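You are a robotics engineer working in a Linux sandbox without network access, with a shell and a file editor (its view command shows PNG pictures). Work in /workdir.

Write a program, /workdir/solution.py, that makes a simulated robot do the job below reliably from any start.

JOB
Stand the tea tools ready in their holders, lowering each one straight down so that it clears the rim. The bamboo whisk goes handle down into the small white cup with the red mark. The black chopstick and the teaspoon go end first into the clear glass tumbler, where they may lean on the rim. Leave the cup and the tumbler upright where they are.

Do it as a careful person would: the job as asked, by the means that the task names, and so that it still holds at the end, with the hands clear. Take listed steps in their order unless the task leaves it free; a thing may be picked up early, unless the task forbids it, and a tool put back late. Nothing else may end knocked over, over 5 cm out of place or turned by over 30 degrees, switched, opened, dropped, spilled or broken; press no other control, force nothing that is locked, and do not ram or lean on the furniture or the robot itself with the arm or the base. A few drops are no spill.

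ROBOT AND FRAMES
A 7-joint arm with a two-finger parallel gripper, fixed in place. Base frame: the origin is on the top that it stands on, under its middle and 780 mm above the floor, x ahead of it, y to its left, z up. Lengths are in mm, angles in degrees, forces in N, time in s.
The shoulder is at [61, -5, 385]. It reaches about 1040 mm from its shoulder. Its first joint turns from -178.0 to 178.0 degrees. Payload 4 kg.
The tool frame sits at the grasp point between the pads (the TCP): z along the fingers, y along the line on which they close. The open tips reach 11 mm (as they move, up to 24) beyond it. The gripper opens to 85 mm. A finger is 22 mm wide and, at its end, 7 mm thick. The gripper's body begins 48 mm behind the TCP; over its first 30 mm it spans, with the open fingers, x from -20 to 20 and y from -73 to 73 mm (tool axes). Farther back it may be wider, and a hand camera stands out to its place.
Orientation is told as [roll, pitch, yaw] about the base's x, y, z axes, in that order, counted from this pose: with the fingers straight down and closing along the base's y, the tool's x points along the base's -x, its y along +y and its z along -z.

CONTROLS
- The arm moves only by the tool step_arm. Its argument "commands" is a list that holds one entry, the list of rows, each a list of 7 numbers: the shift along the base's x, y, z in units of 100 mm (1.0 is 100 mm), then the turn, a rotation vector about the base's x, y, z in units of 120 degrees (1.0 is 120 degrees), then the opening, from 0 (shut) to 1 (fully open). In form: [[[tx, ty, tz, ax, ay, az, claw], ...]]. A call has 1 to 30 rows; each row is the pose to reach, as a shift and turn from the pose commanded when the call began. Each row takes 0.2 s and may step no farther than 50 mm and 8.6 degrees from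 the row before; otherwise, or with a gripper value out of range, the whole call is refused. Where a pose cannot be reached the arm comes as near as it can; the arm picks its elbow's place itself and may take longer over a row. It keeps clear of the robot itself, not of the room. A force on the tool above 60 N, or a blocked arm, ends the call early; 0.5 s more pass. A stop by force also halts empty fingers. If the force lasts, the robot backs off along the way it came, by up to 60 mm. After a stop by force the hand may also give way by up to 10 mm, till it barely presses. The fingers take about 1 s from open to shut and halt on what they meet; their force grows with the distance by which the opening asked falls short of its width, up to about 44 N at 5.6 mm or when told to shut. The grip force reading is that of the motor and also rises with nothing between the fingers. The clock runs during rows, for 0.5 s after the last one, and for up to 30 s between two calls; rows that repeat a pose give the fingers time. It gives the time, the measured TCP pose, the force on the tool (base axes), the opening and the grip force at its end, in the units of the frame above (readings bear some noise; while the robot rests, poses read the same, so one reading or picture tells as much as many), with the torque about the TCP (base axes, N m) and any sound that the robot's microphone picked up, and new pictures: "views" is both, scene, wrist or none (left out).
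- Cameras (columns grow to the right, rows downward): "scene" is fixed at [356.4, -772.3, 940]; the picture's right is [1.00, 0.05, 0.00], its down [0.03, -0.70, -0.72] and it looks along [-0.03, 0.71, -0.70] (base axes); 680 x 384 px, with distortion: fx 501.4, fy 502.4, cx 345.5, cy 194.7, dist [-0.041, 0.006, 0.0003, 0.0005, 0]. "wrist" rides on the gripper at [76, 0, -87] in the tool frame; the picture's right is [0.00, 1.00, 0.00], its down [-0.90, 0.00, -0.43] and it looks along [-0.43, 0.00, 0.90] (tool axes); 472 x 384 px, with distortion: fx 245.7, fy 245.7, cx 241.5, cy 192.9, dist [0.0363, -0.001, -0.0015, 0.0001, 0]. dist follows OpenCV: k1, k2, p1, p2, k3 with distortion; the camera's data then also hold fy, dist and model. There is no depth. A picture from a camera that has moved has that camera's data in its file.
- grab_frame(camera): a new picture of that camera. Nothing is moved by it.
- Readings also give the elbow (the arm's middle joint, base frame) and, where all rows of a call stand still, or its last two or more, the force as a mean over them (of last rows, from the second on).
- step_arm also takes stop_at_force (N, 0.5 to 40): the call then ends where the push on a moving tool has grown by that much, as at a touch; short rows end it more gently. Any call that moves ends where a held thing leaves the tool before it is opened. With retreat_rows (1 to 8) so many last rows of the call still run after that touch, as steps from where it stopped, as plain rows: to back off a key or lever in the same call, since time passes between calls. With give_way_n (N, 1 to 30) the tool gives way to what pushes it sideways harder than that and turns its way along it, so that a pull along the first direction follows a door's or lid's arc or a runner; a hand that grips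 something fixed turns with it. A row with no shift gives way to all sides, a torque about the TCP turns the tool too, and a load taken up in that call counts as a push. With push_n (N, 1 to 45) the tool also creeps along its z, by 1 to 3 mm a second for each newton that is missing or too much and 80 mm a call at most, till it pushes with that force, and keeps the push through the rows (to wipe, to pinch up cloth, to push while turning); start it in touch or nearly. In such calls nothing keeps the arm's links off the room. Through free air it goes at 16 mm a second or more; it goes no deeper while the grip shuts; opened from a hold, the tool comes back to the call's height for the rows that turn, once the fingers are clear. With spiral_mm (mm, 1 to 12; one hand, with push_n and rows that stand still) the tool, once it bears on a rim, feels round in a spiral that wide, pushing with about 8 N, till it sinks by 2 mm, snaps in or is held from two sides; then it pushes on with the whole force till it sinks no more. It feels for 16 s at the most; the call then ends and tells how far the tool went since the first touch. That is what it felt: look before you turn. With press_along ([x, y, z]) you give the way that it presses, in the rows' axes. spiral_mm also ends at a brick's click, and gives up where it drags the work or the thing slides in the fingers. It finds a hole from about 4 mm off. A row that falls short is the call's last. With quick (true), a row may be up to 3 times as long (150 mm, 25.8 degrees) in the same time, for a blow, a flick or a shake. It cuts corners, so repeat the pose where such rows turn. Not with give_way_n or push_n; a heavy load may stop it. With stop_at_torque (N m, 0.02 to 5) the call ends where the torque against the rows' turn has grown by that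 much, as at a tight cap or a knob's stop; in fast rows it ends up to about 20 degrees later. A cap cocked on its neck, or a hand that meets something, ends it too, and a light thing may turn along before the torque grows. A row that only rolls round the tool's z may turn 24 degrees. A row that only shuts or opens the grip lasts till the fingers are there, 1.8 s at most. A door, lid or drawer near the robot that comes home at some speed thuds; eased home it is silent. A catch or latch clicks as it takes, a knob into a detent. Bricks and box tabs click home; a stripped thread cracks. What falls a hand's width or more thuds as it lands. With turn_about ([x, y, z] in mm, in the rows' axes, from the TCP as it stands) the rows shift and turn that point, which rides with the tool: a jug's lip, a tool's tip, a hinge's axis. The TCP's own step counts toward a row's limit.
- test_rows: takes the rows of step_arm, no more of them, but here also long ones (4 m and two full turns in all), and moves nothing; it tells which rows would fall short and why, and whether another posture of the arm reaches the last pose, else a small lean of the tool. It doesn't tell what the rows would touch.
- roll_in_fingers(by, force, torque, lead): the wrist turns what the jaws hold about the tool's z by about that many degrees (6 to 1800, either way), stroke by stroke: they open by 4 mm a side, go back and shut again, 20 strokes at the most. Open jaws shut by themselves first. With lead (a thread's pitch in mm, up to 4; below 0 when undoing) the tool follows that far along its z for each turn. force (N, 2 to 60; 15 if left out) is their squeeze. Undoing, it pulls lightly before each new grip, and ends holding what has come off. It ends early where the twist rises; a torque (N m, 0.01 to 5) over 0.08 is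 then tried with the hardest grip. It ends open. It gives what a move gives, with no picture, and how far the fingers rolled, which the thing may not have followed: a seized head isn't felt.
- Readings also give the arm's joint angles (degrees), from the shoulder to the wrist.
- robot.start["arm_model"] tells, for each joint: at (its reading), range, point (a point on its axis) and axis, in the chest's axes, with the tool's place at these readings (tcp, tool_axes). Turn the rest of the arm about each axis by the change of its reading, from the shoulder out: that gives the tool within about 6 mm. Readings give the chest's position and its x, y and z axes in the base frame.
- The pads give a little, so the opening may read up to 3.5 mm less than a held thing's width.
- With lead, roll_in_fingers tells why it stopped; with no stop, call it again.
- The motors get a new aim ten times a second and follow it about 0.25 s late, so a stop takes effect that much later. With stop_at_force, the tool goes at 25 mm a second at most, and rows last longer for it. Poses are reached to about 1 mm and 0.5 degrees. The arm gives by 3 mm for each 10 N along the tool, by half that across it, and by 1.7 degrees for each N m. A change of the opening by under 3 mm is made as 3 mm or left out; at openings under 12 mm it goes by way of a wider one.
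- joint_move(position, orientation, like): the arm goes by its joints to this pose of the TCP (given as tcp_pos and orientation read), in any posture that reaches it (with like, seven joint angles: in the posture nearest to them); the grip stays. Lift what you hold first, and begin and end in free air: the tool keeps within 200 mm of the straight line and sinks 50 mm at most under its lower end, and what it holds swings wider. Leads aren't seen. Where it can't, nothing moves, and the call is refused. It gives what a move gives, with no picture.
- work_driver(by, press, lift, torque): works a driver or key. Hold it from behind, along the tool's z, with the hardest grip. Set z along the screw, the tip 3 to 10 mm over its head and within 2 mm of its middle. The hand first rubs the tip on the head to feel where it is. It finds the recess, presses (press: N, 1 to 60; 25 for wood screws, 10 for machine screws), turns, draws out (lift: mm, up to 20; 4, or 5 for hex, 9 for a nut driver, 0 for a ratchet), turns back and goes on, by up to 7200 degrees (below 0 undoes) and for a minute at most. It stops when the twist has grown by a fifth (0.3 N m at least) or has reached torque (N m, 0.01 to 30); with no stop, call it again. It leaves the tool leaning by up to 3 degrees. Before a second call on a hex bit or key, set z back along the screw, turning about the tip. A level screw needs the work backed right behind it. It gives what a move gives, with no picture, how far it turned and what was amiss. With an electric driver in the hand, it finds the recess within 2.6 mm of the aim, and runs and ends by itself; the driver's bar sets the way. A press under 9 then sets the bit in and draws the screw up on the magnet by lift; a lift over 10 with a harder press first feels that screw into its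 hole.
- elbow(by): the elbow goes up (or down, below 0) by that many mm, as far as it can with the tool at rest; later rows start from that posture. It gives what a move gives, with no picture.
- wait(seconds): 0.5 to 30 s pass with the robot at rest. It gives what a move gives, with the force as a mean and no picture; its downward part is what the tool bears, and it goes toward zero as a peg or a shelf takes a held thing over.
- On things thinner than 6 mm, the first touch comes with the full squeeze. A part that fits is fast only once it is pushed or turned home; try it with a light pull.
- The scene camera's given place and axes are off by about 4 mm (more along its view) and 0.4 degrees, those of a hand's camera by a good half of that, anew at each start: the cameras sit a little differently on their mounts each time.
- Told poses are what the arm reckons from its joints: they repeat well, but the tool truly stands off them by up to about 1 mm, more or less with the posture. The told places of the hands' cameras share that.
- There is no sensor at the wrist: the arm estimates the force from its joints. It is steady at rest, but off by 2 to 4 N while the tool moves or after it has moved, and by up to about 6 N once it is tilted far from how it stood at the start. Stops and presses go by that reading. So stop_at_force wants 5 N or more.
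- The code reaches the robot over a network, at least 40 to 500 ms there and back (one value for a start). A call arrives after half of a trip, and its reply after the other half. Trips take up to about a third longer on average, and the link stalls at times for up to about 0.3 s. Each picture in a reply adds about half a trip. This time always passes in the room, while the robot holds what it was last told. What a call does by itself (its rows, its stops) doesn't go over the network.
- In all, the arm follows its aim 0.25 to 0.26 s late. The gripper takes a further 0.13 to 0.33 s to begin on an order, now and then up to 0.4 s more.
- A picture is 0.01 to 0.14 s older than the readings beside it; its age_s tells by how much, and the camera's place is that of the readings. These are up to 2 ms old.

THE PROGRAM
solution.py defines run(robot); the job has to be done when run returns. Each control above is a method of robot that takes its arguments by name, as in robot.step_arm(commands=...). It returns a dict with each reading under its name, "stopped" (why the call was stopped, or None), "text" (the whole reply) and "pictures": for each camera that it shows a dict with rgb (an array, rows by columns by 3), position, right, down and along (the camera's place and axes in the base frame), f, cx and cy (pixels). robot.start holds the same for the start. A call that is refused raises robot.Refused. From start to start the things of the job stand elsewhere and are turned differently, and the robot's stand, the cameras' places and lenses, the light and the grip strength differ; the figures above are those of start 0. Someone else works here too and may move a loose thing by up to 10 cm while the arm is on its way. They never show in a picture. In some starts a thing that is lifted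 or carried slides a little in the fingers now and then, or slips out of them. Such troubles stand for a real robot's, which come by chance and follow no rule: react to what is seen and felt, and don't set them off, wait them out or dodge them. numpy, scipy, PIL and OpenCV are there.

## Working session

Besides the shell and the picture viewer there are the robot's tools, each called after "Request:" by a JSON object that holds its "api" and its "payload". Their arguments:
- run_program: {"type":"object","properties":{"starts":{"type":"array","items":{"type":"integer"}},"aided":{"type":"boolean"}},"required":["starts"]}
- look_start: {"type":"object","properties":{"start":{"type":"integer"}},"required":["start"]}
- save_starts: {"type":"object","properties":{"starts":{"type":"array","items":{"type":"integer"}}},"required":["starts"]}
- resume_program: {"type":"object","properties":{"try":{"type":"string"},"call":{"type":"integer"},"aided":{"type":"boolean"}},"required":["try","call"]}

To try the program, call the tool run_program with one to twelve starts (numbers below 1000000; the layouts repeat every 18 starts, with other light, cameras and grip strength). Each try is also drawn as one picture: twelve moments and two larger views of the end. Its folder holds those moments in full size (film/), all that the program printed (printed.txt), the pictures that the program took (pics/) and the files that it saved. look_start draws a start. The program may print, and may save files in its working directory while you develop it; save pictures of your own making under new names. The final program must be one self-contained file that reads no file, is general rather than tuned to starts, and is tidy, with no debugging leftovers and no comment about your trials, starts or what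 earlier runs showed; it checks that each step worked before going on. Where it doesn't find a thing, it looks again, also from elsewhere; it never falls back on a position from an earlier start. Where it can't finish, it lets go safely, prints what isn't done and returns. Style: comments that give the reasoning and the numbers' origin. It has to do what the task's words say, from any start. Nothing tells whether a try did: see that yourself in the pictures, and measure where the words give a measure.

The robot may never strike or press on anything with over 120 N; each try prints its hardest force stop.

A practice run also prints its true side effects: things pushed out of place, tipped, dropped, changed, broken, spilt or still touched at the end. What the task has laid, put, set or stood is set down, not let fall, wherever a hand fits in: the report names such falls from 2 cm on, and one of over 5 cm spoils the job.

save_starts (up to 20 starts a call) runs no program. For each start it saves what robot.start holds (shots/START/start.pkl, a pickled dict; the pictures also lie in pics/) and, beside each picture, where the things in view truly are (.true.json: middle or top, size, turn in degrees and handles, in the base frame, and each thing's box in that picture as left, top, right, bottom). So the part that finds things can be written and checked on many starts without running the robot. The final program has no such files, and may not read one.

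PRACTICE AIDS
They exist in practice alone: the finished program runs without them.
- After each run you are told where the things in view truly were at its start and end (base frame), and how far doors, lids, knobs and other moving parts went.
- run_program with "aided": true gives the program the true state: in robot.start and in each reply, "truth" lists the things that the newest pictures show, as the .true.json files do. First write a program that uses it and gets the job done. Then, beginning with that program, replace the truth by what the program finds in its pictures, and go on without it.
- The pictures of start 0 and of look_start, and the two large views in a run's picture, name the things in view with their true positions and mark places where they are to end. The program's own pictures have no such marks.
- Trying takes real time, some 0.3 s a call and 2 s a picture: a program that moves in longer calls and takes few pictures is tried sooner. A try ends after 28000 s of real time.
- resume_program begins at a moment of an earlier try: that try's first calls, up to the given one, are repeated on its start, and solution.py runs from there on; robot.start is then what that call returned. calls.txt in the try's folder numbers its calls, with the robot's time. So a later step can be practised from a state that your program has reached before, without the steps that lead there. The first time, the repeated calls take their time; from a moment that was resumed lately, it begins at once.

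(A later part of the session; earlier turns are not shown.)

```bash
cd /workdir && cat src/d_plan.py
```

```text
# ---------------------------------------------------------------- planning

LEAST_GAP, GOOD_GAP = 3.0, 20.0  # things are placed to about 3, so a smaller gap may be none
LEAST_ROOM, GOOD_ROOM = 2.0, 15.0  # degrees left to a joint's end


def penalty(value, least, good):
    """Nothing from good on, 10 at least, and ruled out below that."""
    return np.where(value < least, np.inf, 10 * (np.maximum(good - value, 0) / (good - least)) ** 2)


def gaps(balls, ways, things):
    """For each way, the least gap between the things and balls that ride along it."""
    centres = carried(balls, ways).reshape(-1, 3)
    distance = np.full(len(centres), float(FAR))
    x, y, z = centres.T.astype(np.float32, order="C")
    for thing in things:
        ends, wide = thing.at([0, thing.length]), FAR + max(radius for _, radius in OUTLINES[thing.name])
        low, high = ends.min(0) - wide, ends.max(0) + [wide, wide, FAR]
        near = np.flatnonzero((x > low[0]) & (x < high[0]) & (y > low[1]) & (y < high[1]) & (z < high[2]))
        distance[near] = np.minimum(distance[near], thing.distance(centres[near]))
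    return (distance.reshape(*ways.shape[:-1], -1) - balls[:, 3]).min((-1, -2))


def column(poses, height):
    """The ways straight up from the poses."""
    return raised(poses[..., None, :], np.linspace(0, height, int(height / 25) + 2))


@dataclass(frozen=True)
class Grasp:
    """How a tool sits in the hand.

    A held tool has a pose like the hand's, with its foot in the place of the TCP and the way from
    its top to its foot in the place of the fingers: tilt 0 is upright, 90 is lying foot ahead.
    """

    thing: Thing
    along: float  # from the foot to the point on the tool's axis that is between the pads
    seat: tuple  # where that point is in the hand's axes
    bend: float  # the hand's tilt when the tool is upright
    skew: float = 0.0  # and its lean

    @property
    def kind(self):
        return self.thing.flipped, round(self.bend / 10), self.skew

    @property
    def by_crown(self):
        return self.thing.name == "whisk" and not self.thing.flipped

    @property
    def width(self):
        return 2 * self.thing.radius(self.along)

    @property
    def spread(self):
        """The opening for coming and going: it leaves 8 a side, twice what the camera may be off."""
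        return 2 * round(self.width / 2) + 16

    @cached_property
    def fan(self):
        """The room that the tool takes up if it slides round in the fingers, by up to 16 degrees."""
        turns, pivot = Rotation.from_euler("y", [[-16], [-8], [0], [8], [16]], degrees=True), -self.along * UP
        balls = self.thing.balls
        return np.vstack([np.c_[turn.apply(balls[:, :3] - pivot) + pivot, balls[:, 3]] for turn in turns])

    @cached_property
    def turn(self):
        return attitude(0, 0, 0).T @ attitude(0, self.bend, self.skew)

    def hand(self, pose):
        """The hand's pose for this pose of the tool."""
        tool = axes(pose)
        hand = tool @ self.turn
        return pose_of(pose[..., :3] - self.along * tool[..., 2] - hand @ self.seat, hand, pose[..., 3])

    def pose(self, hand):
        """The tool's pose for this pose of the hand."""
        tool = axes(hand) @ self.turn.T
        return pose_of(hand[:3] + axes(hand) @ self.seat + self.along * tool[:, 2], tool, hand[3])

    def held(self, hand):
        """Where the tool is with the hand at this pose."""
        pose = self.pose(hand)
        thing = replace(self.thing, foot=pose[:3], axis=-axes(pose)[:, 2])
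        return thing.other_way() if thing.flipped else thing

    def as_seen(self, tool, hand):
        """The grasp as it has turned out, if that is where the tool is with the hand at this pose."""
        x, y, z = -tool.axis @ axes(hand)
        seat = (tool.at(self.along) - hand[:3]) @ axes(hand)
        return Grasp(tool, self.along, tuple(seat), *np.degrees([np.arctan2(-x, z), np.arcsin(y)]))

    def leaving(self, hand):
        """The hand's way out from this pose: backward off a stick, and then up."""
        back = shifted(hand, -axes(hand)[..., 2] * (0 if self.thing.name == "whisk" else 40))
        return way(hand, back, overhead(back))


def resting_pose(thing, heading, lean=0.0):
    """A tool's pose where it rests, as near as can be to this heading and lean."""
    x = unit(np.cross(thing.axis, attitude(heading, 0, lean)[:, 1]))
    return pose_of(thing.foot, np.stack([x, np.cross(x, thing.axis), -thing.axis], -1), heading)


def stick_grasps(thing):
    """(cost, grasp, the tool's pose) for the chopstick or the spoon.

    The hand has to swing by a right angle, so it takes the tool tilted 30 degrees one way and
    ends 60 the other way. It takes it well up from the foot, to stay over the tumbler's rim, and
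    with the lowest corner of the pads on the counter. Either end may go first. The camera sees
    best from the foot's side, and a lean, which lifts one pad, is only for tight spots.
    """
    best, least = (136, 100) if thing.name == "chopstick" else (92, 68)
    for tool, extra in ((thing, 0), (thing.other_way(), 1 if thing.name == "chopstick" else 6)):
        for along, tilt, side in itertools.product(range(least, best + 37, 12), range(0, 60, 10), (1, -1)):
            if max(tool.radius(along + np.array([-13, 13]))) > 6:
                continue  # the spoon's bowl gives no hold
            angle = np.radians(tilt)
            depth = finger_reach(0) - (RESTING[thing.name] - 11 * np.sin(angle)) / np.cos(angle)
            grasp = Grasp(tool, along, (0, 0, depth), side * (tilt - 90))
            cost = extra + ((along - best) / 25) ** 2 + ((tilt - 25) / 18) ** 2 + 3 * (side < 0)
            corner = tool.at(along + (10 * side if tilt else 10))
            waist = np.interp(norm(corner - thing.foot), *np.transpose(WAISTS[thing.name]))
            for lean in (0, -5, 5, -10, 10, -15, 15):
                # Leaning, the hand rests on the outer edge of one open finger, 21 from the other pad when shut.
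                bite = penalty(waist - 21 * abs(np.sin(np.radians(lean))), 0.5, 4)
                yield cost + bite + abs(lean) / 1.5, grasp, resting_pose(tool, bearing(-side * tool.axis), lean)


def crown_grasps(whisk):
    """(cost, grasp, the tool's pose) for the whisk by its crown, which leaves the handle free for the cup.

    The crown is round enough to be taken aslant. With the hand bent back, its camera sees the handle too.
    """
    if whisk.axis[2] > 0.7:
        poses, bends = [(0, resting_pose(whisk, heading)) for heading in range(0, 360, 20)], range(-40, 50, 10)
    else:
        poses = [((lean / 10) ** 2, resting_pose(whisk, bearing(side * whisk.axis), lean))
                 for side in (1, -1) for lean in range(-16, 17, 8)]
        bends = (*range(-80, -15, 10), *range(20, 85, 10))
    for bend, skew in itertools.product(bends, (0, -9, 9, -17, 17)):
        grasp = Grasp(whisk, CROWN, (0, 0, 5), bend, skew)
        cost = ((bend + 15) / 25) ** 2 + 2 * (0 < bend < 60) + (skew / 8) ** 2
        for extra, pose in poses:
            yield cost + extra + ((pose[4] + bend) / 40) ** 2, grasp, pose


def handle_grasps(whisk):
    """The same by its handle, to lay it down on a free spot if its crown is underneath or hemmed in."""
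    tool = whisk.other_way()
    lying = tool.axis[2] < 0.7
    for bend in range(55, 150 if lying else 90, 10):
        grasp = Grasp(tool, 80, (0, 0, 15), bend)
        for heading in [bearing(tool.axis)] if lying else range(0, 360, 15):
            yield ((bend - (100 if lying else 55)) / 20) ** 2 + 15 * lying, grasp, resting_pose(tool, heading)


def all_grasps(tool):
    if tool.name != "whisk":
        yield from stick_grasps(tool)
        return
    if tool.axis[2] > -0.7:
        yield from crown_grasps(tool)
    if tool.axis[2] < 0.7:
        yield from handle_grasps(tool)


@dataclass(frozen=True, eq=False)
class Plan:
    """The tool's poses: it is carried along route, sinks to down, leans to final and is let go."""

    cost: float
    grasp: Grasp
    route: np.ndarray
    down: np.ndarray
    final: np.ndarray

    def checked(self):
        if self is NO_PLAN:
            raise Setback("there is no clear way to take it to its place")
        return self


NO_PLAN = Plan(np.inf, None, None, None, None)


class Planner:
    """Chooses a grasp, a way and a place that the arm reaches and that keep off all else."""

    def __init__(self, arm, scene, tool, holder):
        self.arm, self.scene, self.tool, self.holder = arm, scene, tool, holder
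        self.others = [thing for thing in scene.things() if thing.name not in (tool.name, holder.name)]
        self.things = [*self.others, holder]
        self.places, self.on_counter = cache(self.places), cache(self.on_counter)

    def hand_cost(self, ways, grasp):
        """The cost of the hand's nearness to things along the ways, and of its first pose's reach."""
        first, balls = ways[..., 0, :], hand_balls(grasp.spread)
        body = balls if grasp.by_crown else balls[balls[:, 2] < -25]  # else the tips may touch the counter
        # Flat things such as gloves, up to 16 high, are not mapped: all behind the fingers stays over that.
        over = carried(body, first)[..., 2] - body[:, 3] - 16 * (body[:, 2] < -80)
        gap = np.minimum(gaps(balls, ways, self.things), over.min(-1))
        wrist = first[..., :3] - WRIST * axes(first)[..., 2]
        # The room beyond the work is not mapped, so the wrist should not swing out into it.
        spare = np.maximum(norm(first[..., :2]), 600) + 60 - norm(wrist[..., :2])
        # The two long links, 420 and 315, put the wrist 250 to 730 from the shoulder.
        reach = 240 - abs(norm(wrist - self.arm.kinematics.shoulder) - 490)
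        return penalty(gap, LEAST_GAP, GOOD_GAP) + penalty(spare, 0, 50) + penalty(reach, 0, 10)

    def winding_cost(self, hands):
        return ((hands[..., 3] - self.arm.outward(hands)) / 150) ** 2

    def picks(self):
        """(cost, grasp, the tool's pose) for each grasp that the hand can come down to."""
        for grasp, group in itertools.groupby(all_grasps(self.tool), lambda option: option[1]):
            costs, _, starts = map(np.array, zip(*group))
            hands = grasp.hand(starts)
            costs = costs + self.hand_cost(column(hands, 180), grasp)
            for i, turns in zip(*self.arm.windings(hands)):
                if np.isfinite(costs[i]):
                    yield costs[i] + self.winding_cost(hands[i] + turns), grasp, starts[i] + turns

    def in_cup(self):
        return np.zeros(24), np.array([(*self.holder.at(FLOORS["cup"]), h, 0, 0) for h in range(0, 360, 15)])

    def in_tumbler(self, grasp):
        """For each heading, the spots where the tool sinks farthest from the wall and what is in it."""
        floor = self.holder.at(FLOORS["tumbler"])
        shifts = [(0, 0), *itertools.product((9, 17), range(0, 360, 45))]
        downs = np.array([[(*floor + out * level(h + turn), h, 0, 0) for out, turn in shifts]
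                          for h in range(0, 360, 15)])
        sinking = raised(downs[..., None, :], np.arange(20, 100, 12))
        costs = (penalty(gaps(grasp.thing.balls, sinking, [self.holder]), 4, 18)
                 + penalty(gaps(grasp.thing.balls, sinking, self.others), -4, 10))
        rows, best = np.arange(len(downs))[:, None], np.argsort(costs, 1, kind="stable")[:, :2]
        return costs[rows, best].ravel(), downs[rows, best].reshape(-1, 6)

    def on_counter(self, flipped):
        """Free spots for a whisk that has to be gripped anew: lying if it is held by the handle."""
        downs = []
        for spot, heading in itertools.product(self.scene.free_spots(self.things, self.tool.middle), range(0, 360, 30)):
            whisk = lying_whisk(spot, heading + 180).other_way() if flipped else Thing("whisk", spot, UP)
            downs.append(resting_pose(whisk, heading))
        downs = np.array(downs)
        return 15 + penalty(gaps(whisk.balls, downs[:, None], self.things), 10, 60), downs

    def descent(self, down):
        """The tool's poses on its way to down: 24 over the rim, just inside it, and over its spot.

        It passes the tumbler's rim in the middle, which leaves most room if it has slid in the fingers.
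        """
        over = raised(down, self.holder.length - FLOORS[self.holder.name])
        middle = shifted(over, (self.holder.foot - over[..., :3]) * [1, 1, 0] * (self.holder.name == "tumbler"))
        return raised(middle, 24), raised(middle, -12), raised(over, -20)

    def places(self, grasp):
        """The costs and the tool's poses of the places that leave the hand room."""
        if self.tool.name != "whisk":
            costs, downs = self.in_tumbler(grasp)
        elif grasp.thing.flipped:
            costs, downs = self.on_counter(True)
        else:
            costs, downs = map(np.concatenate, zip(self.in_cup(), self.on_counter(False)))
        hands = grasp.hand(downs)
        costs = costs + self.hand_cost(grasp.hand(subdivide(way(downs, downs, *self.descent(downs)[::-1]), 25, 20)), grasp)
        index, turns = self.arm.windings(hands)
        return costs[index] + self.winding_cost(hands[index] + turns), downs[index] + turns

    def route(self, grasp, start, down, joints):
        """(cost, the tool's poses, the joints at down): low and over the counter, in case it slips."""
        above = self.descent(down)[0]
        extra, swerve = np.array(list(itertools.product((0, 20, 55, 100, 165), range(-180, 181, 60)))).T
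        first, last = raised(start, above[2] - start[2] + extra), raised(above, extra)
        middle = shifted((first + last) / 2, np.outer(swerve, level(bearing(down - start) + 90)))
        across = subdivide(way(first, middle, last), 25, 12)
        centres = carried(np.array([[0, 0, -self.tool.length / 2]]), across)[..., 0, :]
        routes = way(start, first, *np.moveaxis(across, 1, 0), above)
        joints, room = self.arm.kinematics.follow(joints, grasp.hand(subdivide(way(
            start, start, first, middle, last, down), 60, 20)))
        gap = np.minimum(gaps(grasp.fan, across, self.things),
                         gaps(hand_balls(grasp.spread), grasp.hand(across), self.things))
        costs = (extra / 30 + abs(swerve) / 90 + 10 * np.mean(~self.scene.on_counter(centres), 1)
                 + penalty(gap, LEAST_GAP + 8, GOOD_GAP) + penalty(room, LEAST_ROOM, GOOD_ROOM))
        best = costs.argmin()
        return costs[best], routes[best], joints[best]

    def leanings(self, grasp, down):
        """(cost, the tool's pose) for ways to lean it in the tumbler, so that it does not topple there.

        A tool comes to rest with its foot at the wall and its stem on the rim across from it. The
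        hand takes it most of that way and stops short of both, so as not to push the light glass.
        The chopstick is best turned toward or from the arm and away from the spoon: the hand has to
        come from the side with the spoon, and then the spoon's flat faces it.
        """
        holder, floor = self.holder, FLOORS["tumbler"]
        yield (6.0 if self.tool.name == "chopstick" else 2.0), down  # the spoon's middle would sink by just 10
        foot_room = holder.radius(floor) - WALL - grasp.thing.radius(15) - 6
        rim_room = holder.radius(holder.length) - WALL - 6
        for toward, share in itertools.product(range(0, 360, 30), (1, 0.5, 0)):
            foot = down[:3] + share * (holder.at(floor) - foot_room * level(toward) - down[:3])
            axis = unit(holder.at(holder.length) + rim_room * level(toward) - foot)
            cost = 1 - share
            if self.tool.name == "chopstick":
                spoon = next((thing for thing in self.others if thing.name == "teaspoon"), holder)
                cost += 3 * (1 - share) + 3 * (level(toward) @ level(self.arm.outward(foot) + 90)) ** 2
                cost += penalty(norm((foot + 200 * axis - spoon.middle)[:2]), 0, 160)
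            yield cost, resting_pose(Thing(self.tool.name, foot, axis), down[3])

    def release(self, grasp, down, joints):
        """(cost, the tool's pose) for letting go, with a clear way out."""
        options = self.leanings(grasp, down) if self.holder.name == "tumbler" else [(0.0, down)]
        costs, finals = map(np.array, zip(*options))
        leaning, out = subdivide(way(down, finals), 8, 8), grasp.leaving(grasp.hand(finals))
        hands = np.concatenate([grasp.hand(leaning), subdivide(out, 25, 20)], 1)
        _, room = self.arm.kinematics.follow(joints, np.concatenate([hands[:, :1], out], 1))
        costs = (costs + penalty(gaps(hand_balls(grasp.spread), hands, self.things), LEAST_GAP, GOOD_GAP) / 2
                 + penalty(gaps(grasp.thing.balls, leaning, self.others), -4, 4) + penalty(room, LEAST_ROOM, GOOD_ROOM))
        return costs.min(), finals[costs.argmin()]

    def delivery(self, cost, grasp, start, joints):
        """Plans for the two most promising places, for a tool that is held at start."""
        costs, downs = self.places(grasp)
        costs, downs = costs[np.isfinite(costs)], downs[np.isfinite(costs)]
        height = self.holder.length
        ways = subdivide(way(start, start, raised(start, height), raised(downs, height), downs), 60, 20)
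        _, room = self.arm.kinematics.follow(joints, grasp.hand(ways))
        costs = costs + abs(downs[:, 3] - start[3]) / 120
        for i in np.argsort(costs + penalty(room, -1, GOOD_ROOM) * 3)[:2]:
            route_cost, route, there = self.route(grasp, start, downs[i], joints)
            if np.isfinite(route_cost):
                release_cost, final = self.release(grasp, downs[i], there)
                yield Plan(cost + costs[i] + route_cost + release_cost, grasp, route, downs[i], final)

    def onward(self, grasp):
        """The best plan for a tool that is in the hand already."""
        plans = self.delivery(0, grasp, grasp.pose(self.arm.pose), self.arm.joints)
        return min([NO_PLAN, *plans], key=lambda plan: plan.cost).checked()

    def plan(self, tried):
        """The best plan for the whole move. Kinds of grasp that were tried before cost more, so as not to fail alike.

        Grasps are worked out in full only in the order of their promise, and till no better one is in sight.
        """
        picks = [(cost + 3 * tried[grasp.kind], grasp, start) for cost, grasp, start in self.picks()]
        picks = [(cost + self.places(grasp)[0].min(), cost, grasp, start) for cost, grasp, start in picks]
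        picks = sorted((pick for pick in picks if np.isfinite(pick[0])), key=lambda pick: pick[0])[:300]
        best, weighed = NO_PLAN, Counter()
        if picks:
            hands = np.array([grasp.hand(start) for _, _, grasp, start in picks])
            ways = np.concatenate([self.arm.crossings(hands)[0], hands[:, None]], 1)
            joints, room = self.arm.kinematics.follow(self.arm.joints, ways)
            strain = penalty(room, LEAST_ROOM, GOOD_ROOM)
            promise = strain + [pick[0] for pick in picks]
            for i in np.argsort(promise):
                if promise[i] >= best.cost - 3 or weighed.total() >= (6 if best.grasp else 40):
                    break
                _, cost, grasp, start = picks[i]
                kind = grasp.kind, start[3] // 180
                if weighed[kind] < (1 if best.grasp else 2):
                    weighed[kind] += 1
                    plans = self.delivery(cost + strain[i], grasp, start, joints[i])
                    best = min([best, *plans], key=lambda plan: plan.cost)
        return best.checked()
```

```bash
cd /workdir && cat src/e_see.py
```

```text
# ---------------------------------------------------------------- pictures

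DARK, FOREIGN, BAMBOO, HATCHED = range(4)  # the order of a view's cues


def blur(image, sigma):
    return cv2.GaussianBlur(np.float32(image), (0, 0), sigma)


def ramp(value, low, high):
    return np.clip((value - low) / (high - low), 0, 1)


class View:
    """A picture, which tells what it shows at any point in space."""

    def __init__(self, picture):
        self.picture = picture
        self.eye = np.array(picture["position"], float)
        self.axes = np.array([picture[key] for key in ("right", "down", "along")], float).T
        self.rgb = np.float32(picture["rgb"])
        self.open = np.ones(self.rgb.shape[:2], np.float32)

    def without(self, bodies):
        """The same view with these convex bodies blanked out; each is given by points on it."""
        view = copy.copy(self)
        view.open = self.open.copy()
        for body in bodies:
            cv2.fillConvexPoly(view.open, cv2.convexHull(np.int32(self.pixels(body).round())), 0)
        return view

    def remount(self, error):
        """Allow for a camera that sits off its told place by this shift and turn, in its own axes."""
        self.eye = self.eye + self.axes @ error[:3]
        self.axes = self.axes @ Rotation.from_rotvec(error[3:], degrees=True).as_matrix()

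    def pixels(self, points):
        x, y, z = np.moveaxis(np.float32(points - self.eye) @ np.float32(self.axes), -1, 0)
        x, y = (np.clip(side / np.maximum(z, 1), -1.5, 1.5) for side in (x, y))
        k1, k2, p1, p2, k3 = map(float, self.picture["dist"])
        r2 = x * x + y * y
        scale = 1 + r2 * (k1 + r2 * (k2 + r2 * k3)) + 2 * (p1 * y + p2 * x)
        return np.stack([(x * scale + p2 * r2) * self.picture["f"] + self.picture["cx"],
                         (y * scale + p1 * r2) * self.picture["fy"] + self.picture["cy"]], -1, dtype=np.float32)

    def sample(self, image, points):
        """The image at the points, and how well they are seen: not blanked out, and not too far."""
        pixels = self.pixels(points)
        seen = cv2.remap(self.open, pixels, None, cv2.INTER_LINEAR)
        pixel_size = norm(points - self.eye) / self.picture["f"]
        values = cv2.remap(image, pixels, None, cv2.INTER_LINEAR, borderMode=cv2.BORDER_REPLICATE)
        return values, seen * ramp(pixel_size, 2.9, 1.5)

    @cached_property
    def tints(self):
        """Green against red and blue against green, which shadows leave alone.

        They are about (0, 0) on the counter's wood, (0.2, 0.1) on bamboo and (0.45, 0.5) on grey or white.
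        """
        red, green, blue = np.moveaxis(np.log(blur(self.rgb, 0.8) + 6), -1, 0)
        wood = (red - blue > 0.8) & (red - green > 0.3) & (self.rgb[..., 0] > 90)
        return [tint - (np.median(tint[wood]) if wood.mean() > 0.02 else usual)
                for tint, usual in ((green - red, -0.46), (blue - green, -0.68))]

    @property
    def hue(self):
        return self.tints[0]

    @cached_property
    def edges(self):
        """The way across edges as (cos, sin) of twice its angle, which leaves out its sign; short where they are faint."""
        down, right = np.gradient(blur(np.log(self.rgb + 25), 0.6), axis=(0, 1))
        edges = ((right + 1j * down) ** 2).sum(-1)
        return blur(np.dstack([edges.real, edges.imag]), 1) / (blur(abs(edges), 1.5) + 0.02 ** 2)[..., None]

    @cached_property
    def cues(self):
        """Maps from 0 to 1 of what is: narrow and dark, narrow and not wood, bamboo, finely hatched."""
        size = int(42 * self.picture["f"] / max(self.eye[2], 100)) | 1  # wider than the spoon's bowl
        window = np.ones((size, size), np.uint8)
        light = self.rgb[..., :2].mean(-1)
        dark = cv2.morphologyEx(np.log(blur(self.rgb[..., 0], 0.7) + 10), cv2.MORPH_BLACKHAT, window)
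        foreign = self.hue - cv2.morphologyEx(blur(self.hue, 2), cv2.MORPH_OPEN, window)
        grain = blur(abs(light - cv2.medianBlur(light, 5)), 0.8)
        noise = np.median(grain)
        return np.float32(np.dstack([
            ramp(dark, 0.1, 0.9), ramp(foreign, 0.08, 0.35),
            ramp(self.hue, 0, 0.2) * ramp(self.hue, 0.55, 0.4) * ramp(self.tints[1], 0.38, 0.27),
            blur(ramp(grain, 1.6 * noise, 3 * noise + 0.02 * light + 0.3), 1)]))


def counter_grid(centre, span, step):
    """Points on the counter, up to span from the centre in x (rows) and y (columns)."""
    x, y = np.mgrid[-span:span + 1:step, -span:span + 1:step]
    return np.dstack([x + centre[0], y + centre[1], 0 * x])


def spacing(grid):
    return grid[1, 0, 0] - grid[0, 0, 0]


def averaged(samples):
    """The mean of (values, weights) over views. It is pulled toward 0 where they see little."""
    total, weight = 0, 0.25
    for values, seen in samples:
        total, weight = total + values * seen, weight + seen
    return total / weight


def mount_error(views, grid):
    """The shift and turn of the hand camera at which the views agree best on marks in the wood."""
    def flattened(view):
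        light, seen = view.sample(np.log(view.rgb[..., 1] + 10), grid)
        wood = blur((abs(view.sample(view.hue, grid)[0]) < 0.15) & (seen > 0.15), 5) > 0.8
        return view, np.uint8(128 + 127 * np.tanh(8 * (blur(light, 0.8) - blur(light, 4)))), wood

    def effect(view, points):
        """How the points seem to move on the counter with each of the error's six numbers."""
        sight = (points - view.eye)[:, None]
        moves = np.concatenate([view.axes.T + 0 * sight, np.cross(np.radians(view.axes.T), sight)], 1)
        return (moves - sight * moves[..., 2:] / sight[..., 2:])[..., :2]

    effects, misses = [np.zeros((6, 2))], [np.zeros(2)]
    for (one, flat, wood), (other, other_flat, other_wood) in itertools.combinations(map(flattened, views), 2):
        marks = cv2.goodFeaturesToTrack(flat, 40, 0.01, 8, mask=np.uint8(wood & other_wood), blockSize=7)
        if marks is not None:
            found, good, _ = cv2.calcOpticalFlowPyrLK(flat, other_flat, marks, None, winSize=(17, 17), maxLevel=1)
            columns, rows = marks[good > 0].astype(int).T
            effects.extend(effect(one, grid[rows, columns]) - effect(other, grid[rows, columns]))
            misses.extend((found - marks)[good > 0][:, ::-1] * spacing(grid))
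    effects, misses, error = np.array(effects), np.array(misses), np.zeros(6)
    prior = np.diag(10 / np.repeat([2.5, 0.25], 3) ** 2)  # the error's told size, with the weight of 10 marks
    for tolerance in np.geomspace(8, 0.8, 15):  # glints and shadows wander, and drop out as this narrows
        trust = 1 / (1 + (norm(error @ effects - misses) / tolerance) ** 2) ** 2
        error = np.linalg.solve(np.einsum("n,nik,njk", trust, effects, effects) + prior,
                                np.einsum("n,nik,nk", trust, effects, misses))
    return error


# ---------------------------------------------------------------- finding round things

def rim_scores(views, name, grid):
    """For each grid point, the share of a rim about it that the views show as an edge.

    The views are laid on the plane at the rim's height, where they agree on the rim alone. An
    edge's direction is kept as a complex number of twice its angle, so that its sign is left out.
    """
    (height, radius), step = OUTLINES[name][-1], spacing(grid)
    field, weight = 0, 0
    for view in views:
        rgb, seen = view.sample(blur(view.rgb, 0.4 * step), grid + height * UP)
        dx, dy = np.gradient(blur(np.log(rgb + 25), 0.6), axis=(0, 1))
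        edges = ((dx + 1j * dy) ** 2).sum(-1)
        field = field + seen * edges / (blur(abs(edges), 1.5) + (0.03 * step) ** 2)
        weight = weight + seen
    offsets = counter_grid((0, 0), step * int(1.2 * radius / step), step) @ [1, 1j, 0]
    ring = np.exp(-((abs(offsets) - radius + 1) / (1 + radius / 40)) ** 2)
    turned = ring * np.exp(2j * np.angle(offsets))
    real, imaginary, weight = (cv2.filter2D(np.float32(image), -1, kernel / ring.sum(), borderType=cv2.BORDER_CONSTANT)
                               for image, kernel in ((field.real, turned.real), (field.imag, turned.imag), (weight, ring)))
    return (real + imaginary) / (weight + 0.4)


def rim_fits(views, name, grid, others):
    """(score, thing) for the places that look most like its rim, best first, and clear of the others."""
    scores, radius = rim_scores(views, name, grid), OUTLINES[name][-1][1]
    smooth = blur(scores, 2 / spacing(grid))  # a rim has two edges, which gives the score a flat top
    for other in others:
        smooth[other.beside(grid) < 0.6 * radius] = 0
    while True:
        best = np.unravel_index(smooth.argmax(), smooth.shape)
        yield scores[best], Thing(name, grid[best], UP)
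        smooth[norm(grid - grid[best]) < 1.8 * radius] = 0


# ---------------------------------------------------------------- finding the tools

# How much each of a view's cues tells of a tool.
LOOKS = {"whisk": (0.3, 0, 0.3, 0.4), "chopstick": (0.75, 0.25, 0, 0), "teaspoon": (0.45, 0.35, 0, 0.2)}


def signs(views, name, points):
    """How much the views show of the tool's cues at the points."""
    return averaged(view.sample(view.cues @ np.float32(LOOKS[name]), points) for view in views)


def stick_scores(views, name, feet, directions, margin):
    """How well a stick stands out from what is on both sides of it, and ends where it should."""
    model = Thing(name, 0 * UP, UP)
    along = np.arange(-26, model.length + 30, 4)
    radius, within = model.radius(along), (along > 0) & (along < model.length)
    inner = np.clip(radius - margin, 0, 7)  # the edge of a spoon's bowl may mirror the wood
    centres = feet[:, None] + along[:, None] * directions[:, None]
    samples = []
    for view in views:
        side, image = unit(np.cross(directions[:, None], centres - view.eye)), view.cues @ np.float32(LOOKS[name])
        (left, right, far_left, far_right), seen = zip(*(
            view.sample(image, centres + side * sign * out[:, None])
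            for out in (inner, radius + margin) for sign in (1, -1)))
        samples.append((np.minimum(left - far_left, right - far_right), np.min(seen, 0)))
    # Thick parts count more, which tells a chopstick's ends apart.
    weight = np.minimum(radius, 6) * np.minimum(sum(seen for _, seen in samples) + 0.15, 1)
    parts = np.transpose([along < 46, along > 46] if name == "teaspoon" else [np.isfinite(along)])
    scores = (averaged(samples) * weight * np.where(within, 1, -1)) @ parts / ((weight * within) @ parts)
    return (scores.mean(1) + scores.min(1)) / 2  # a spoon needs both its bowl and its handle


@cache
def whisk_skin():
    """Rings of points on the whisk (z along its axis from the foot), their normals, and the way that lines run there.

    Lines run round the whisk at its foot, and along it everywhere else.
    """
    model = Thing("whisk", 0 * UP, UP)
    rings = np.r_[np.linspace(0, BAND, 6, endpoint=False), np.linspace(BAND, model.length, 8)]
    along, outward = np.repeat(rings, 16)[:, None], level(np.arange(16 * len(rings)) * 360 / 15.5)
    lengthwise = unit(4 * UP + outward * (model.radius(along + 2) - model.radius(along - 2)))
    around = np.cross(UP, outward)
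    return outward * model.radius(along) + along * UP, np.cross(around, lengthwise), np.where(along, lengthwise, around)


class WhiskMatch:
    """Measures of how well a view shows the whisk at each of many places. Each comes with its weight."""

    def __init__(self, view, feet, directions, margin):
        along, frames = whisk_skin()[0][:, 2], frame(directions)
        points, normals, self.lines = (vectors @ frames for vectors in whisk_skin())
        self.view, self.feet, self.directions = view, feet[:, None], directions[:, None]
        self.points = self.feet + points
        self.handle, self.crown, self.tines = along < BAND, along > BAND, (along > BAND) & (along < along.max())
        sight = unit(view.eye - self.points)
        facing = dot(sight, normals)
        self.band = (along == BAND) * ramp(facing, -0.6, 0)
        # The outline is where the skin is seen edge on, and where just one of an end face and the side is seen.
        end = np.sign(dot(sight, self.directions)) * ((along == along.max()) * 1.0 - (along == 0))
        self.outline = np.where(end, ramp(facing * end, 0.1, -0.1), np.exp(-(facing / 0.25) ** 2))
        (inside, seen), (outside, seen_too) = (view.sample(view.cues, self.points + out * normals) for out in (-margin, margin))
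        self.steps, self.seen = inside - outside, seen * seen_too

    def mean(self, values, where):
        weights = where * self.seen
        return dot(values, weights) / (weights.sum(1) + 1e-6), weights.sum(1) / (where.sum(-1) + 0.5)

    def crown_contrast(self):
        return self.mean(self.steps[..., BAMBOO] + self.steps[..., HATCHED], self.crown * self.outline)

    def handle_contrast(self):
        return self.mean(self.steps[..., BAMBOO], self.handle * self.outline)

    def blackness(self):
        return self.mean(self.view.sample(self.view.cues, self.points + 3 * self.directions)[0][..., DARK], self.band)

    def core(self):
        """Bamboo all along the axis: the handle, and the tuft within the crown. A soft camera shows that too."""
        cues, seen = self.view.sample(self.view.cues, self.feet + np.r_[3:45:9, 72:100:7][:, None] * self.directions)
        return np.mean(cues[..., BAMBOO] * (1 - cues[..., DARK] / 2), 1), seen.mean(1)

    def alignment(self, where):
        """From -1 where the picture's edges cross the whisk's lines to 1 where they run with them."""
        run = (self.view.pixels(self.points + self.lines) - self.view.pixels(self.points)) @ [1, 1j]
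        edges = self.view.sample(self.view.edges, self.points)[0] @ [1, 1j]
        return self.mean(-(edges * np.exp(-2j * np.angle(run))).real, where)


def whisk_scores(views, feet, directions, margin):
    """How well a bamboo handle and a hatched crown show, in outline and within, with a black band between."""
    matches = (WhiskMatch(view, feet, directions, margin) for view in views)
    crown, handle, core, band = averaged(
        np.swapaxes([m.crown_contrast(), m.handle_contrast(), m.core(), m.blackness()], 0, 1) for m in matches)
    return 1.5 * (crown + handle) * core * band


def fit_scores(views, name, feet, directions, margin=2.5):
    """From 0 to 1 for each place of a tool; the views are probed this far on both sides of its outline."""
    if name == "whisk":
        return whisk_scores(views, feet, directions, margin)
    return stick_scores(views, name, feet, directions, margin)


def best_place(name, places, judge, count):
    """(score, tool) by a random search that narrows down; places makes (feet, directions) of rows of six numbers."""
    random, best = np.random.default_rng(0), np.zeros((1, 6))
    for size in 4.5 * 0.73 ** np.arange(9):
        tries = np.vstack([best, np.resize(best, (count, 6)) + random.normal(0, size, (count, 6))])
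        feet, directions = places(tries)
        scores = judge(feet, directions)
        best = tries[np.argsort(-scores)[:count // 20]]
    return scores.max(), Thing(name, feet[scores.argmax()], directions[scores.argmax()])


def refined(views, tool, free=False, leash=np.inf):
    """(score, tool) at the best fit nearby; the score fades to nothing over the length of the leash.

    The tool's lower end stays at its height; if it is free, the other need not.
    """
    def places(tries):
        directions = Rotation.from_rotvec(tries[:, 3:] * (1 if free else UP) * 2 / tool.length).apply(tool.axis)
        shifts = tries[:, :3] + tries[:, 2:3] * tool.axis * tool.length / 60  # a long thing is least sure along itself
        shifts[:, 2] = (abs(directions[:, 2]) - abs(tool.axis[2])) * tool.length / 2
        return tool.middle + shifts - directions * tool.length / 2, directions

    def judge(feet, directions):
        strayed = np.maximum(norm(feet - tool.foot), norm(feet + tool.length * directions - tool.at(tool.length)))
        return fit_scores(views, tool.name, feet, directions) * np.maximum(1 - strayed / leash, 0)

    return best_place(tool.name, places, judge, 40)


def whisk_in_hand(view, whisk, hand):
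    """(score, whisk) as it sits between the pads now. It may have turned any way about its crown.

    From so near the single tines show, and the way that they run tells how it is turned.
    """
    def places(tries):
        directions = Rotation.from_rotvec(1.8 * tries[:, 3:], degrees=True).apply(whisk.axis)
        return whisk.at(CROWN) + tries[:, :3] * [0.8, 0.3, 0.8] @ axes(hand).T - CROWN * directions, directions

    def judge(feet, directions):
        match = WhiskMatch(view, feet, directions, 2)
        measures = np.array([match.crown_contrast(), match.blackness(),
                             match.alignment(match.tines), match.alignment(match.handle * match.outline)])
        slide = norm(feet + CROWN * directions - whisk.at(CROWN))
        return (0.25, 0.3, 0.3, 0.15) @ measures[:, 0] - (slide / 60) ** 2

    return best_place("whisk", places, judge, 400)


def resting_ways(name):
    """The ways for a tool to rest on the counter with its middle over the origin, in groups."""
    if name == "whisk":
        return [[Thing(name, 0 * UP, UP)], [Thing(name, 108 * UP, -UP)],
                [lying_whisk(0 * UP, heading) for heading in range(0, 360, 15)]]
    half = OUTLINES[name][-1][0] / 2
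    lies = [(RESTING[name], 0)] + [(2, 0.12)] * (name == "teaspoon")  # on its face, a spoon sticks its handle up
    return [[Thing(name, height * UP - half * level(heading), unit(level(heading) + slope * UP))
             for heading in np.arange(0, 360, 250 / half)] for height, slope in lies]


def places_on_counter(views, name, grid, allowed):
    """Groups of (feet, directions) to try: each way to rest, about the points that show the tool's cues."""
    for group in resting_ways(name):
        shown = signs(views, name, grid + group[0].middle) * allowed
        # A crest either way keeps a line's whole length, but only the middle of a blot.
        shown *= (shown == ndimage.maximum_filter(shown, (1, 5))) | (shown == ndimage.maximum_filter(shown, (5, 1)))
        spots = grid.reshape(-1, 3)[np.argsort(-shown, axis=None)[:500]]
        feet, directions = np.array([(tool.foot, tool.axis) for tool in group]).swapaxes(0, 1)
        yield (spots[:, None] + feet).reshape(-1, 3), np.tile(directions, (len(spots), 1))


def places_in_holder(name, holder):
    """(feet, directions) to try: from the holder's floor through its mouth, and for a stick either way up."""
    def rings(height, shares):
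        reach = holder.radius(height) - WALL - OUTLINES[name][0][1]
        return np.vstack([holder.at(height) + share * reach * level(np.arange(0, 360, 300 / (share * reach + 0.5)))
                          for share in shares])

    mouths = rings(holder.length, (0, 0.4, 0.9) if name == "whisk" else (0.95,))  # a stick cannot stand free
    feet, mouths = np.array(list(itertools.product(rings(FLOORS[holder.name], (0, 0.4, 0.7, 1)), mouths))).swapaxes(0, 1)
    directions = unit(mouths - feet)
    if name == "whisk":
        return feet, directions
    return np.vstack([feet, feet + OUTLINES[name][-1][0] * directions]), np.vstack([directions, -directions])


def best_fits(views, name, feet, directions, vessels, free):
    """(score, tool) for the best few of these places that lie apart and in no vessel, each fitted closely."""
    cores = feet[:, None] + OUTLINES[name][-1][0] * np.linspace(0.05, 0.95, 12)[:, None] * directions[:, None]
    batches = np.array_split(cores, len(cores) // 20000 + 1)  # OpenCV's limit on rows
    promise = np.concatenate([signs(views, name, batch).mean(1) for batch in batches])
    for vessel in vessels:
        promise[(norm((cores - vessel.foot)[..., :2]) < vessel.radius(cores[..., 2]) - 4).any(1)] = -1
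    keep = np.argsort(-promise)[:np.clip(np.sum(promise >= 0), 1, 1000)]
    feet, directions = feet[keep], directions[keep]
    scores = fit_scores(views, name, feet, directions, margin=4)
    for _ in range(4):
        best = scores.argmax()
        yield refined(views, Thing(name, feet[best], directions[best]), free)
        scores[(norm(feet - feet[best]) < 30) & (directions @ directions[best] > 0.95)] = -np.inf
```

```bash
cd /workdir && cat src/g_look.py src/h_job.py; cat dev/build.sh dev/sum.sh dev/notes.sh
```

```text
# ---------------------------------------------------------------- looking around

CAMERA = np.array([76.0, 0.0, -87.0])  # the hand camera's place in the hand's axes
# How many there are of each vessel, the largest first, as a small rim is easily seen within a large thing.
VESSELS = {"mixing bowl": 1, "cup stack": 1, "tea bowl": 2, "tumbler": 1, "dish": 2, "cup": 1}
# Scores that a chance fit hardly ever reaches, and scores that a true one hardly ever stays under.
SURE = {"cup": 0.55, "tumbler": 0.55, "whisk": 0.22, "chopstick": 0.28, "teaspoon": 0.2}
FAINT = {"cup": 0.35, "tumbler": 0.35, "whisk": 0.11, "chopstick": 0.15, "teaspoon": 0.11}


class Scene:
    """What is where, as far as the hand camera has shown."""

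    def __init__(self, arm):
        self.arm = arm
        self.mount = np.zeros(6)
        self.grid = counter_grid((480, 0), 640, 2)  # all that the arm reaches ahead of it
        self.inland = np.zeros(self.grid.shape[:2])  # distance from the counter's edge
        self.sweep, self.obstacles, self.known = [], [], {}

    def things(self):
        return [*self.obstacles, *self.known.values()]

    def vessels(self, but=None):
        return [thing for thing in self.things() if thing.name in VESSELS and thing.name != but]

    def on_counter(self, points, margin=25):
        cells = np.moveaxis((points - self.grid[0, 0])[..., :2], -1, 0) / spacing(self.grid)
        return ndimage.map_coordinates(self.inland, cells, order=0) > margin

    def off_work(self, points):
        """How far the points are from the line between the two holders."""
        one, other = (self.known[name].foot[:2] for name in FLOORS)
        offset, line = points[..., :2] - one, other - one
        return norm(offset - ramp(offset @ line, 0, line @ line)[..., None] * line)

    def free_spots(self, things, near):
        """Three spots near this point with room to lay the whisk down."""
        spots = counter_grid(near, 200, 20).reshape(-1, 3)
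        room = np.min([thing.distance(spots + height * UP) for thing in things for height in (10, 50, 90)], 0)
        return spots[np.argsort(norm(spots - near) / 10 - room * self.on_counter(spots, 80))[:3]]

    def view(self):
        tcp, tool = self.arm.measured
        fingers = hand_balls(round(self.arm.reading["opening"]))
        fingers = fingers[fingers[:, 2] > -80]
        view = View(self.arm.robot.grab_frame(camera="wrist")["pictures"]["wrist"])
        view.remount(self.mount)
        circle = level(np.arange(0, 360, 30)) @ view.axes.T
        return view.without(tcp + tool @ ball[:3] + (ball[3] + 3) * circle for ball in fingers)

    def view_from(self, poses):
        """A list with the view from the first of these poses that the arm gets to, if any."""
        for pose in poses:
            with suppress(Setback):
                self.arm.raise_elbow()
                self.arm.travel(pose)
                return [self.view()]
        return []

    def survey(self):
        """Sweep the counter, true up the camera, and note where all things most likely are.

        The way back is higher, to take in tall and far things, and the hand is turned about on it,
        which turns the camera's error about as well and so lays it open.
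        """
        arm, self.sweep = self.arm, []
        side = 1 if arm.joints[6] > 0 else -1
        for sense, radius, height, count in ((side, 440, 330, 7), (-side, 520, 420, 6)):
            for azimuth in sense * np.linspace(62, -62, count):
                place = (arm.kinematics.shoulder + radius * level(azimuth))[:2]
                self.sweep += self.view_from([np.r_[place, height, azimuth + 90 * sense, 0, 0]])
        if not self.sweep:
            raise Setback("the arm does not get to look around")
        error = mount_error(self.sweep, self.grid)
        self.mount += error
        for view in self.sweep:
            view.remount(error)

        self.obstacles = []
        for name, count in VESSELS.items():
            for score, thing in itertools.islice(rim_fits(self.sweep, name, self.grid, self.vessels()), count):
                if name in FLOORS:
                    self.known.setdefault(name, thing)
                elif score > 0.3:
                    self.obstacles.append(thing)
        counter = averaged(view.sample(np.float32(view.hue < 0.2), self.grid) for view in self.sweep) > 0.4
        for thing in self.vessels():
            counter |= thing.beside(self.grid) < 0
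        counter = ndimage.binary_fill_holes(ndimage.binary_closing(counter, iterations=8))
        self.inland = ndimage.distance_transform_edt(counter) * spacing(self.grid)
        for name in HOLDERS:
            if name not in self.known:
                self.known[name] = self.fits(self.sweep, name, self.grid)[0][1]

    def fits(self, views, name, grid):
        """(score, thing) for the places over this grid where the views may show it, best first."""
        if name in VESSELS:
            return list(itertools.islice(rim_fits(views, name, grid, self.vessels(but=name)), 4))
        allowed = np.all([self.on_counter(grid, 0), self.off_work(grid) < 300,
                          *[thing.beside(grid) > -10 for thing in self.vessels()]], 0)
        hiding = self.obstacles + [self.known["chopstick"]] if name == "teaspoon" else self.obstacles
        views = [view.without(thing.hull(1) for thing in hiding) for view in views]
        fits, holder = [], self.known[HOLDERS[name]]
        # Within the glass the spoon mirrors the wood all round it, and cannot be made out.
        if name != "teaspoon" and holder.beside(grid[50:-50, 50:-50]).min() < 0:
            fits += best_fits(views, name, *places_in_holder(name, holder), [], free=True)
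        for places in places_on_counter(views, name, grid, allowed):
            fits += best_fits(views, name, *places, self.vessels(), free=False)
        return sorted(fits, key=lambda fit: -fit[0])

    def viewpoints(self, target, eyes):
        """Poses to look at the target from, best first: in the open, and away from earlier eyes."""
        arm = self.arm
        around, out, turn, tilt = np.array(list(itertools.product(
            range(0, 360, 30), (110, 190), range(-80, 81, 40), (0, 25)))).T
        eye = target * [1, 1, 0] + out[:, None] * level(around) + 360 * UP
        poses = np.c_[eye, arm.outward(eye) + turn, tilt, 0 * tilt]
        poses = shifted(poses, -axes(poses) @ CAMERA)
        # The picture's middle, above the fingers, lies from 0 to 32 degrees back and 22 aside.
        ahead, aside, depth = np.einsum("nij,ni->jn", axes(poses), target - eye)
        framed = (ahead < 0.02 * depth) & (ahead > -0.62 * depth) & (abs(aside) < 0.4 * depth)
        # Walls are not mapped, so the hand stays where the sweep goes or over the work itself.
        parts = carried(np.array([0 * UP, CAMERA, -WRIST * UP]), poses)
        framed &= np.all((norm(parts[..., :2]) < 580) | (self.off_work(parts) < 130), 1)
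        poses, eye, out = poses[framed], eye[framed], out[framed]
        if not framed.any():
            return poses
        sights, blockers = np.linspace(target, eye, 30), [thing for thing in self.vessels() if thing.beside(target) > 0]
        clear = np.min([np.full(len(eye), FAR)] + [thing.distance(sights).min(0) for thing in blockers], 0)
        apart = np.min([np.full(len(eye), 180)] + [norm(eye - earlier) for earlier in eyes], 0)
        costs = (penalty(clear, 0, 45) + penalty(apart, 0, 180) + out / 40 + abs(poses - arm.pose)[:, 3:].sum(1) / 100
                 + penalty(arm.crossings(poses)[2], LEAST_ROOM, GOOD_ROOM))
        return poses[np.argsort(costs)[:np.isfinite(costs).sum()]]

    def look_for(self, guess):
        """(score, thing) for the best fit within 200 of the guess, in close views from three sides."""
        for _ in range(2):  # a thing that shows off to one side gets a look of its own
            target, views = np.minimum(guess.middle, [np.inf, np.inf, 70]), []
            for _ in range(3):
                views += self.view_from(self.viewpoints(target, [view.eye for view in views])[:6])
            score, guess = self.fits(views, guess.name, counter_grid(target, 200, 2))[0] if views else (0, guess)
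            LOG("look", guess.name, score, guess)
            if score < FAINT[guess.name] or norm((guess.middle - target)[:2]) < 70:
                break
        return score, guess

    def guesses(self, name):
        """Where to look for a thing: where it should be, and then wherever a new sweep suggests."""
        yield self.known[name]
        self.survey()
        for _, thing in self.fits(self.sweep, name, self.grid)[:4]:
            yield thing

    def locate(self, name):
        """Find the thing as it is now. A faint fit will do where it was expected, or if a search finds no better one."""
        expected, finds = self.known[name], []
        for guess in self.guesses(name):
            score, found = self.look_for(guess)
            finds += [(score, found)] * int(score >= FAINT[name])
            agrees = norm(found.middle - expected.middle) < 10 and found.axis @ expected.axis > 0.98
            if score >= (FAINT if agrees else SURE)[name]:
                break
            # A spoon that was stood in the glass is in it if it lies nowhere near, and the glass still stands there.
            if name == "teaspoon" and guess.stands_in(self.known["tumbler"]) and guess.stands_in(self.locate("tumbler")):
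                return guess
        if not finds:
            raise Setback(f"the {name} is nowhere to be seen")
        self.known[name] = max(finds, key=lambda find: find[0])[1]
        return self.known[name]


# ---------------------------------------------------------------- the job

ATTEMPTS = 8  # moves for one tool; an upturned whisk alone may need three


def touch_down(arm, hand):
    """Lower the hand straight down to about this pose, and tell whether it touched within 10 of it."""
    if not arm.move(raised(hand, 10), speed=25, feel=7):
        # A stop takes effect 0.25 s late, so at this speed it presses about 3 N harder than asked.
        if not arm.move(raised(hand, -9), speed=5, feel=5):
            return False
    if arm.pose[2] > hand[2] + 15:
        raise Setback("something is in the way down")
    LOG("touch", arm.pose[2] - hand[2])
    arm.move(raised(arm.pose, 0.5), speed=10)
    return True


def put_back(arm):
    """Set what is held down where it came from. It may have slid and hang low, so the way back is higher."""
    first, *passed = arm.trail
    back = way(*passed[::-1], first)
    with suppress(Setback):
        arm.move(*raised(back, np.minimum(back[:, 2].max() + 10 - back[:, 2], 40)), speed=100)
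    with suppress(Setback):
        touch_down(arm, raised(arm.pose, first[2] - arm.pose[2]))


class Transfer:
    """One move of a tool: into its holder or, if it lies badly for that, to where it can be gripped anew."""

    def __init__(self, planner, plan):
        self.arm, self.scene, self.name = planner.arm, planner.scene, planner.tool.name
        self.planner, self.plan = planner, plan

    @property
    def grasp(self):
        return self.plan.grasp

    def carry_out(self):
        LOG("plan", self.plan)
        try:
            self.take()
            try:
                self.bring()
                self.lower()
            except Setback:
                if self.arm.holding:
                    put_back(self.arm)
                raise
            finally:
                self.scene.known[self.name] = self.grasp.held(self.arm.pose)
        finally:
            self.let_go()

    def take(self):
        """Come down on the tool and grip it. On the way, see that it is still there, and true up the aim."""
        arm, grasp = self.arm, self.grasp
        hand = planned = grasp.hand(self.plan.route[0])
        tool = self.planner.tool
        spot = norm(grasp.thing.at(grasp.along) - tool.foot)
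        arm.travel(planned)
        arm.grip(grasp.spread)
        for height in (100, 45):
            arm.move(raised(hand, height), speed=120)
            score, seen = refined([self.scene.view()], tool, leash=150)
            shift = seen.at(spot) - tool.at(spot)
            slide = 0 if self.name == "whisk" else shift @ seen.axis  # one view is vague along a stick
            shift -= slide * seen.axis
            LOG("close", height, score, shift, slide, seen.axis @ tool.axis)
            if score < 0.7 * FAINT[self.name] or norm(shift) > 5.5 or abs(slide) > 20 or seen.axis @ tool.axis < 0.99:
                raise Setback("it is no longer where it was")
            hand = shifted(planned, shift * [1, 1, 0])
        if self.name == "whisk":
            if arm.move(hand, speed=25, feel=7):
                raise Setback("something is in the way down")
            arm.grip(grasp.width - 5)  # 10 to 15 N on the springy crown
        else:
            touch_down(arm, hand)
            arm.grip(0)
        LOG("grip", grasp.width)
        if not arm.holding or arm.reading["opening"] > grasp.width + 6:
            raise Setback("the fingers did not get a good hold of it")

    def bring(self):
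        """Carry the tool to over its place. The cup is narrow, so there a whisk that has slid is set right."""
        arm = self.arm
        arm.move(raised(arm.pose, 30), speed=60)
        for _ in range(4):
            arm.move(*self.grasp.hand(self.plan.route[1:]), speed=120)
            LOG("above")
            if not arm.holding:
                raise Setback("it slipped out")
            if not self.grasp.by_crown:
                return
            meant = self.grasp.held(arm.pose)
            score, seen = whisk_in_hand(self.scene.view(), meant, arm.pose)
            LOG("held", meant, score, seen, seen.foot - meant.foot)
            if norm((seen.foot - meant.foot)[:2]) < 6 and norm(seen.axis[:2]) < 0.09:  # half the cup's play; 5 degrees
                return
            self.plan = self.planner.onward(self.grasp.as_seen(seen, arm.pose))
        raise Setback("it does not stay upright in the fingers")

    def lower(self):
        """Lower the tool straight down till it stands; in the tumbler, lean it over to the rim."""
        arm, plan, hand = self.arm, self.plan, self.grasp.hand
        if arm.move(*hand(way(*self.planner.descent(plan.down)[1:])), speed=25, feel=6):
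            raise Setback("it does not clear the rim")
        touched = touch_down(arm, hand(plan.down))
        if self.name != "whisk":
            if not touched:
                raise Setback("the tumbler's floor is not there")
            height = arm.pose[2] - hand(plan.down)[2] + 1.5
            arm.move(*hand(subdivide(raised(way(plan.down, plan.down, plan.final), height), 10, 4)), speed=60)
        LOG("placed")

    def let_go(self):
        """Open the fingers, no wider than there is room for, and get the hand clear."""
        arm = self.arm
        arm.grip(self.grasp.spread)
        LOG("open")
        if self.grasp.held(arm.pose).stands_in(self.planner.holder):
            with suppress(Setback):
                arm.move(*self.grasp.leaving(arm.pose)[1:], speed=100)
        arm.move(overhead(arm.pose), speed=100)
        arm.grip(OPEN)  # wide open, the fingers hide least of the picture


def stand(arm, scene, name):
    """Work on one tool till a look shows it in its holder."""
    tried = Counter()
    while not (tool := scene.locate(name)).stands_in(scene.known[HOLDERS[name]]):
        if tried.total() == ATTEMPTS:
            raise Setback(f"{ATTEMPTS} attempts did not get it there")
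        planner = Planner(arm, scene, tool, scene.locate(HOLDERS[name]))
        arm.raise_elbow()
        plan = planner.plan(tried)
        tried[plan.grasp.kind] += 1
        try:
            Transfer(planner, plan).carry_out()
        except Setback as setback:
            print(f"The {name} needs another attempt: {setback}.")


def run(robot):
    arm = Arm(robot)
    scene = Scene(arm)
    reports = {}
    # Work on a later tool may upset an earlier one, so a second round looks at each again.
    for name in [*HOLDERS] * 2:
        try:
            if not scene.known:
                scene.survey()
            stand(arm, scene, name)
            reports[name] = f"The {name} stands in the {HOLDERS[name]}."
        except (Setback, robot.Refused) as trouble:
            reports[name] = f"NOT DONE: the {name} is not known to stand in the {HOLDERS[name]}: {trouble}."
    print(*reports.values(), sep="\n")
cd /workdir
if [ "$1" = final ]; then cat src/[a-z]_*.py | grep -v '^ *LOG(' > solution.py; else cat src/[a-z]_*.py dev/logtail.py > solution.py; fi
python3 -m py_compile solution.py && wc -l solution.py
# sum.sh run : one line per start with the notable events
for d in /workdir/runs/$(printf %03d $1)_start*; do echo "${d##*start}: $(awk '$3=="look"&&$4!="cup"&&$4!="tumbler"{printf "%s%s ",substr($4,1,1),substr($5,2)} $3=="plan"{printf "[%s P%d] ",$1,$5} $3=="touch"{printf "t%d ",$4} $3=="held"{printf "H%s ",$11} $3=="survey"{printf "S "} $3=="SETBACK"{printf "!%s:%s_%s_%s_%s_%s ",$1,$5,$6,$7,$8,$9}' $d/notes.txt)"; done
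# notes.sh run start from to
awk -v a=${3:-0} -v b=${4:-9999} '$1>=a && $1<=b' /workdir/runs/$(printf %03d $1)_start$2/notes.txt | grep -v -E ' above| placed| open|survey' | sed 's/ t[0-9]* / /; s/  */ /g' | cut -c1-130
```

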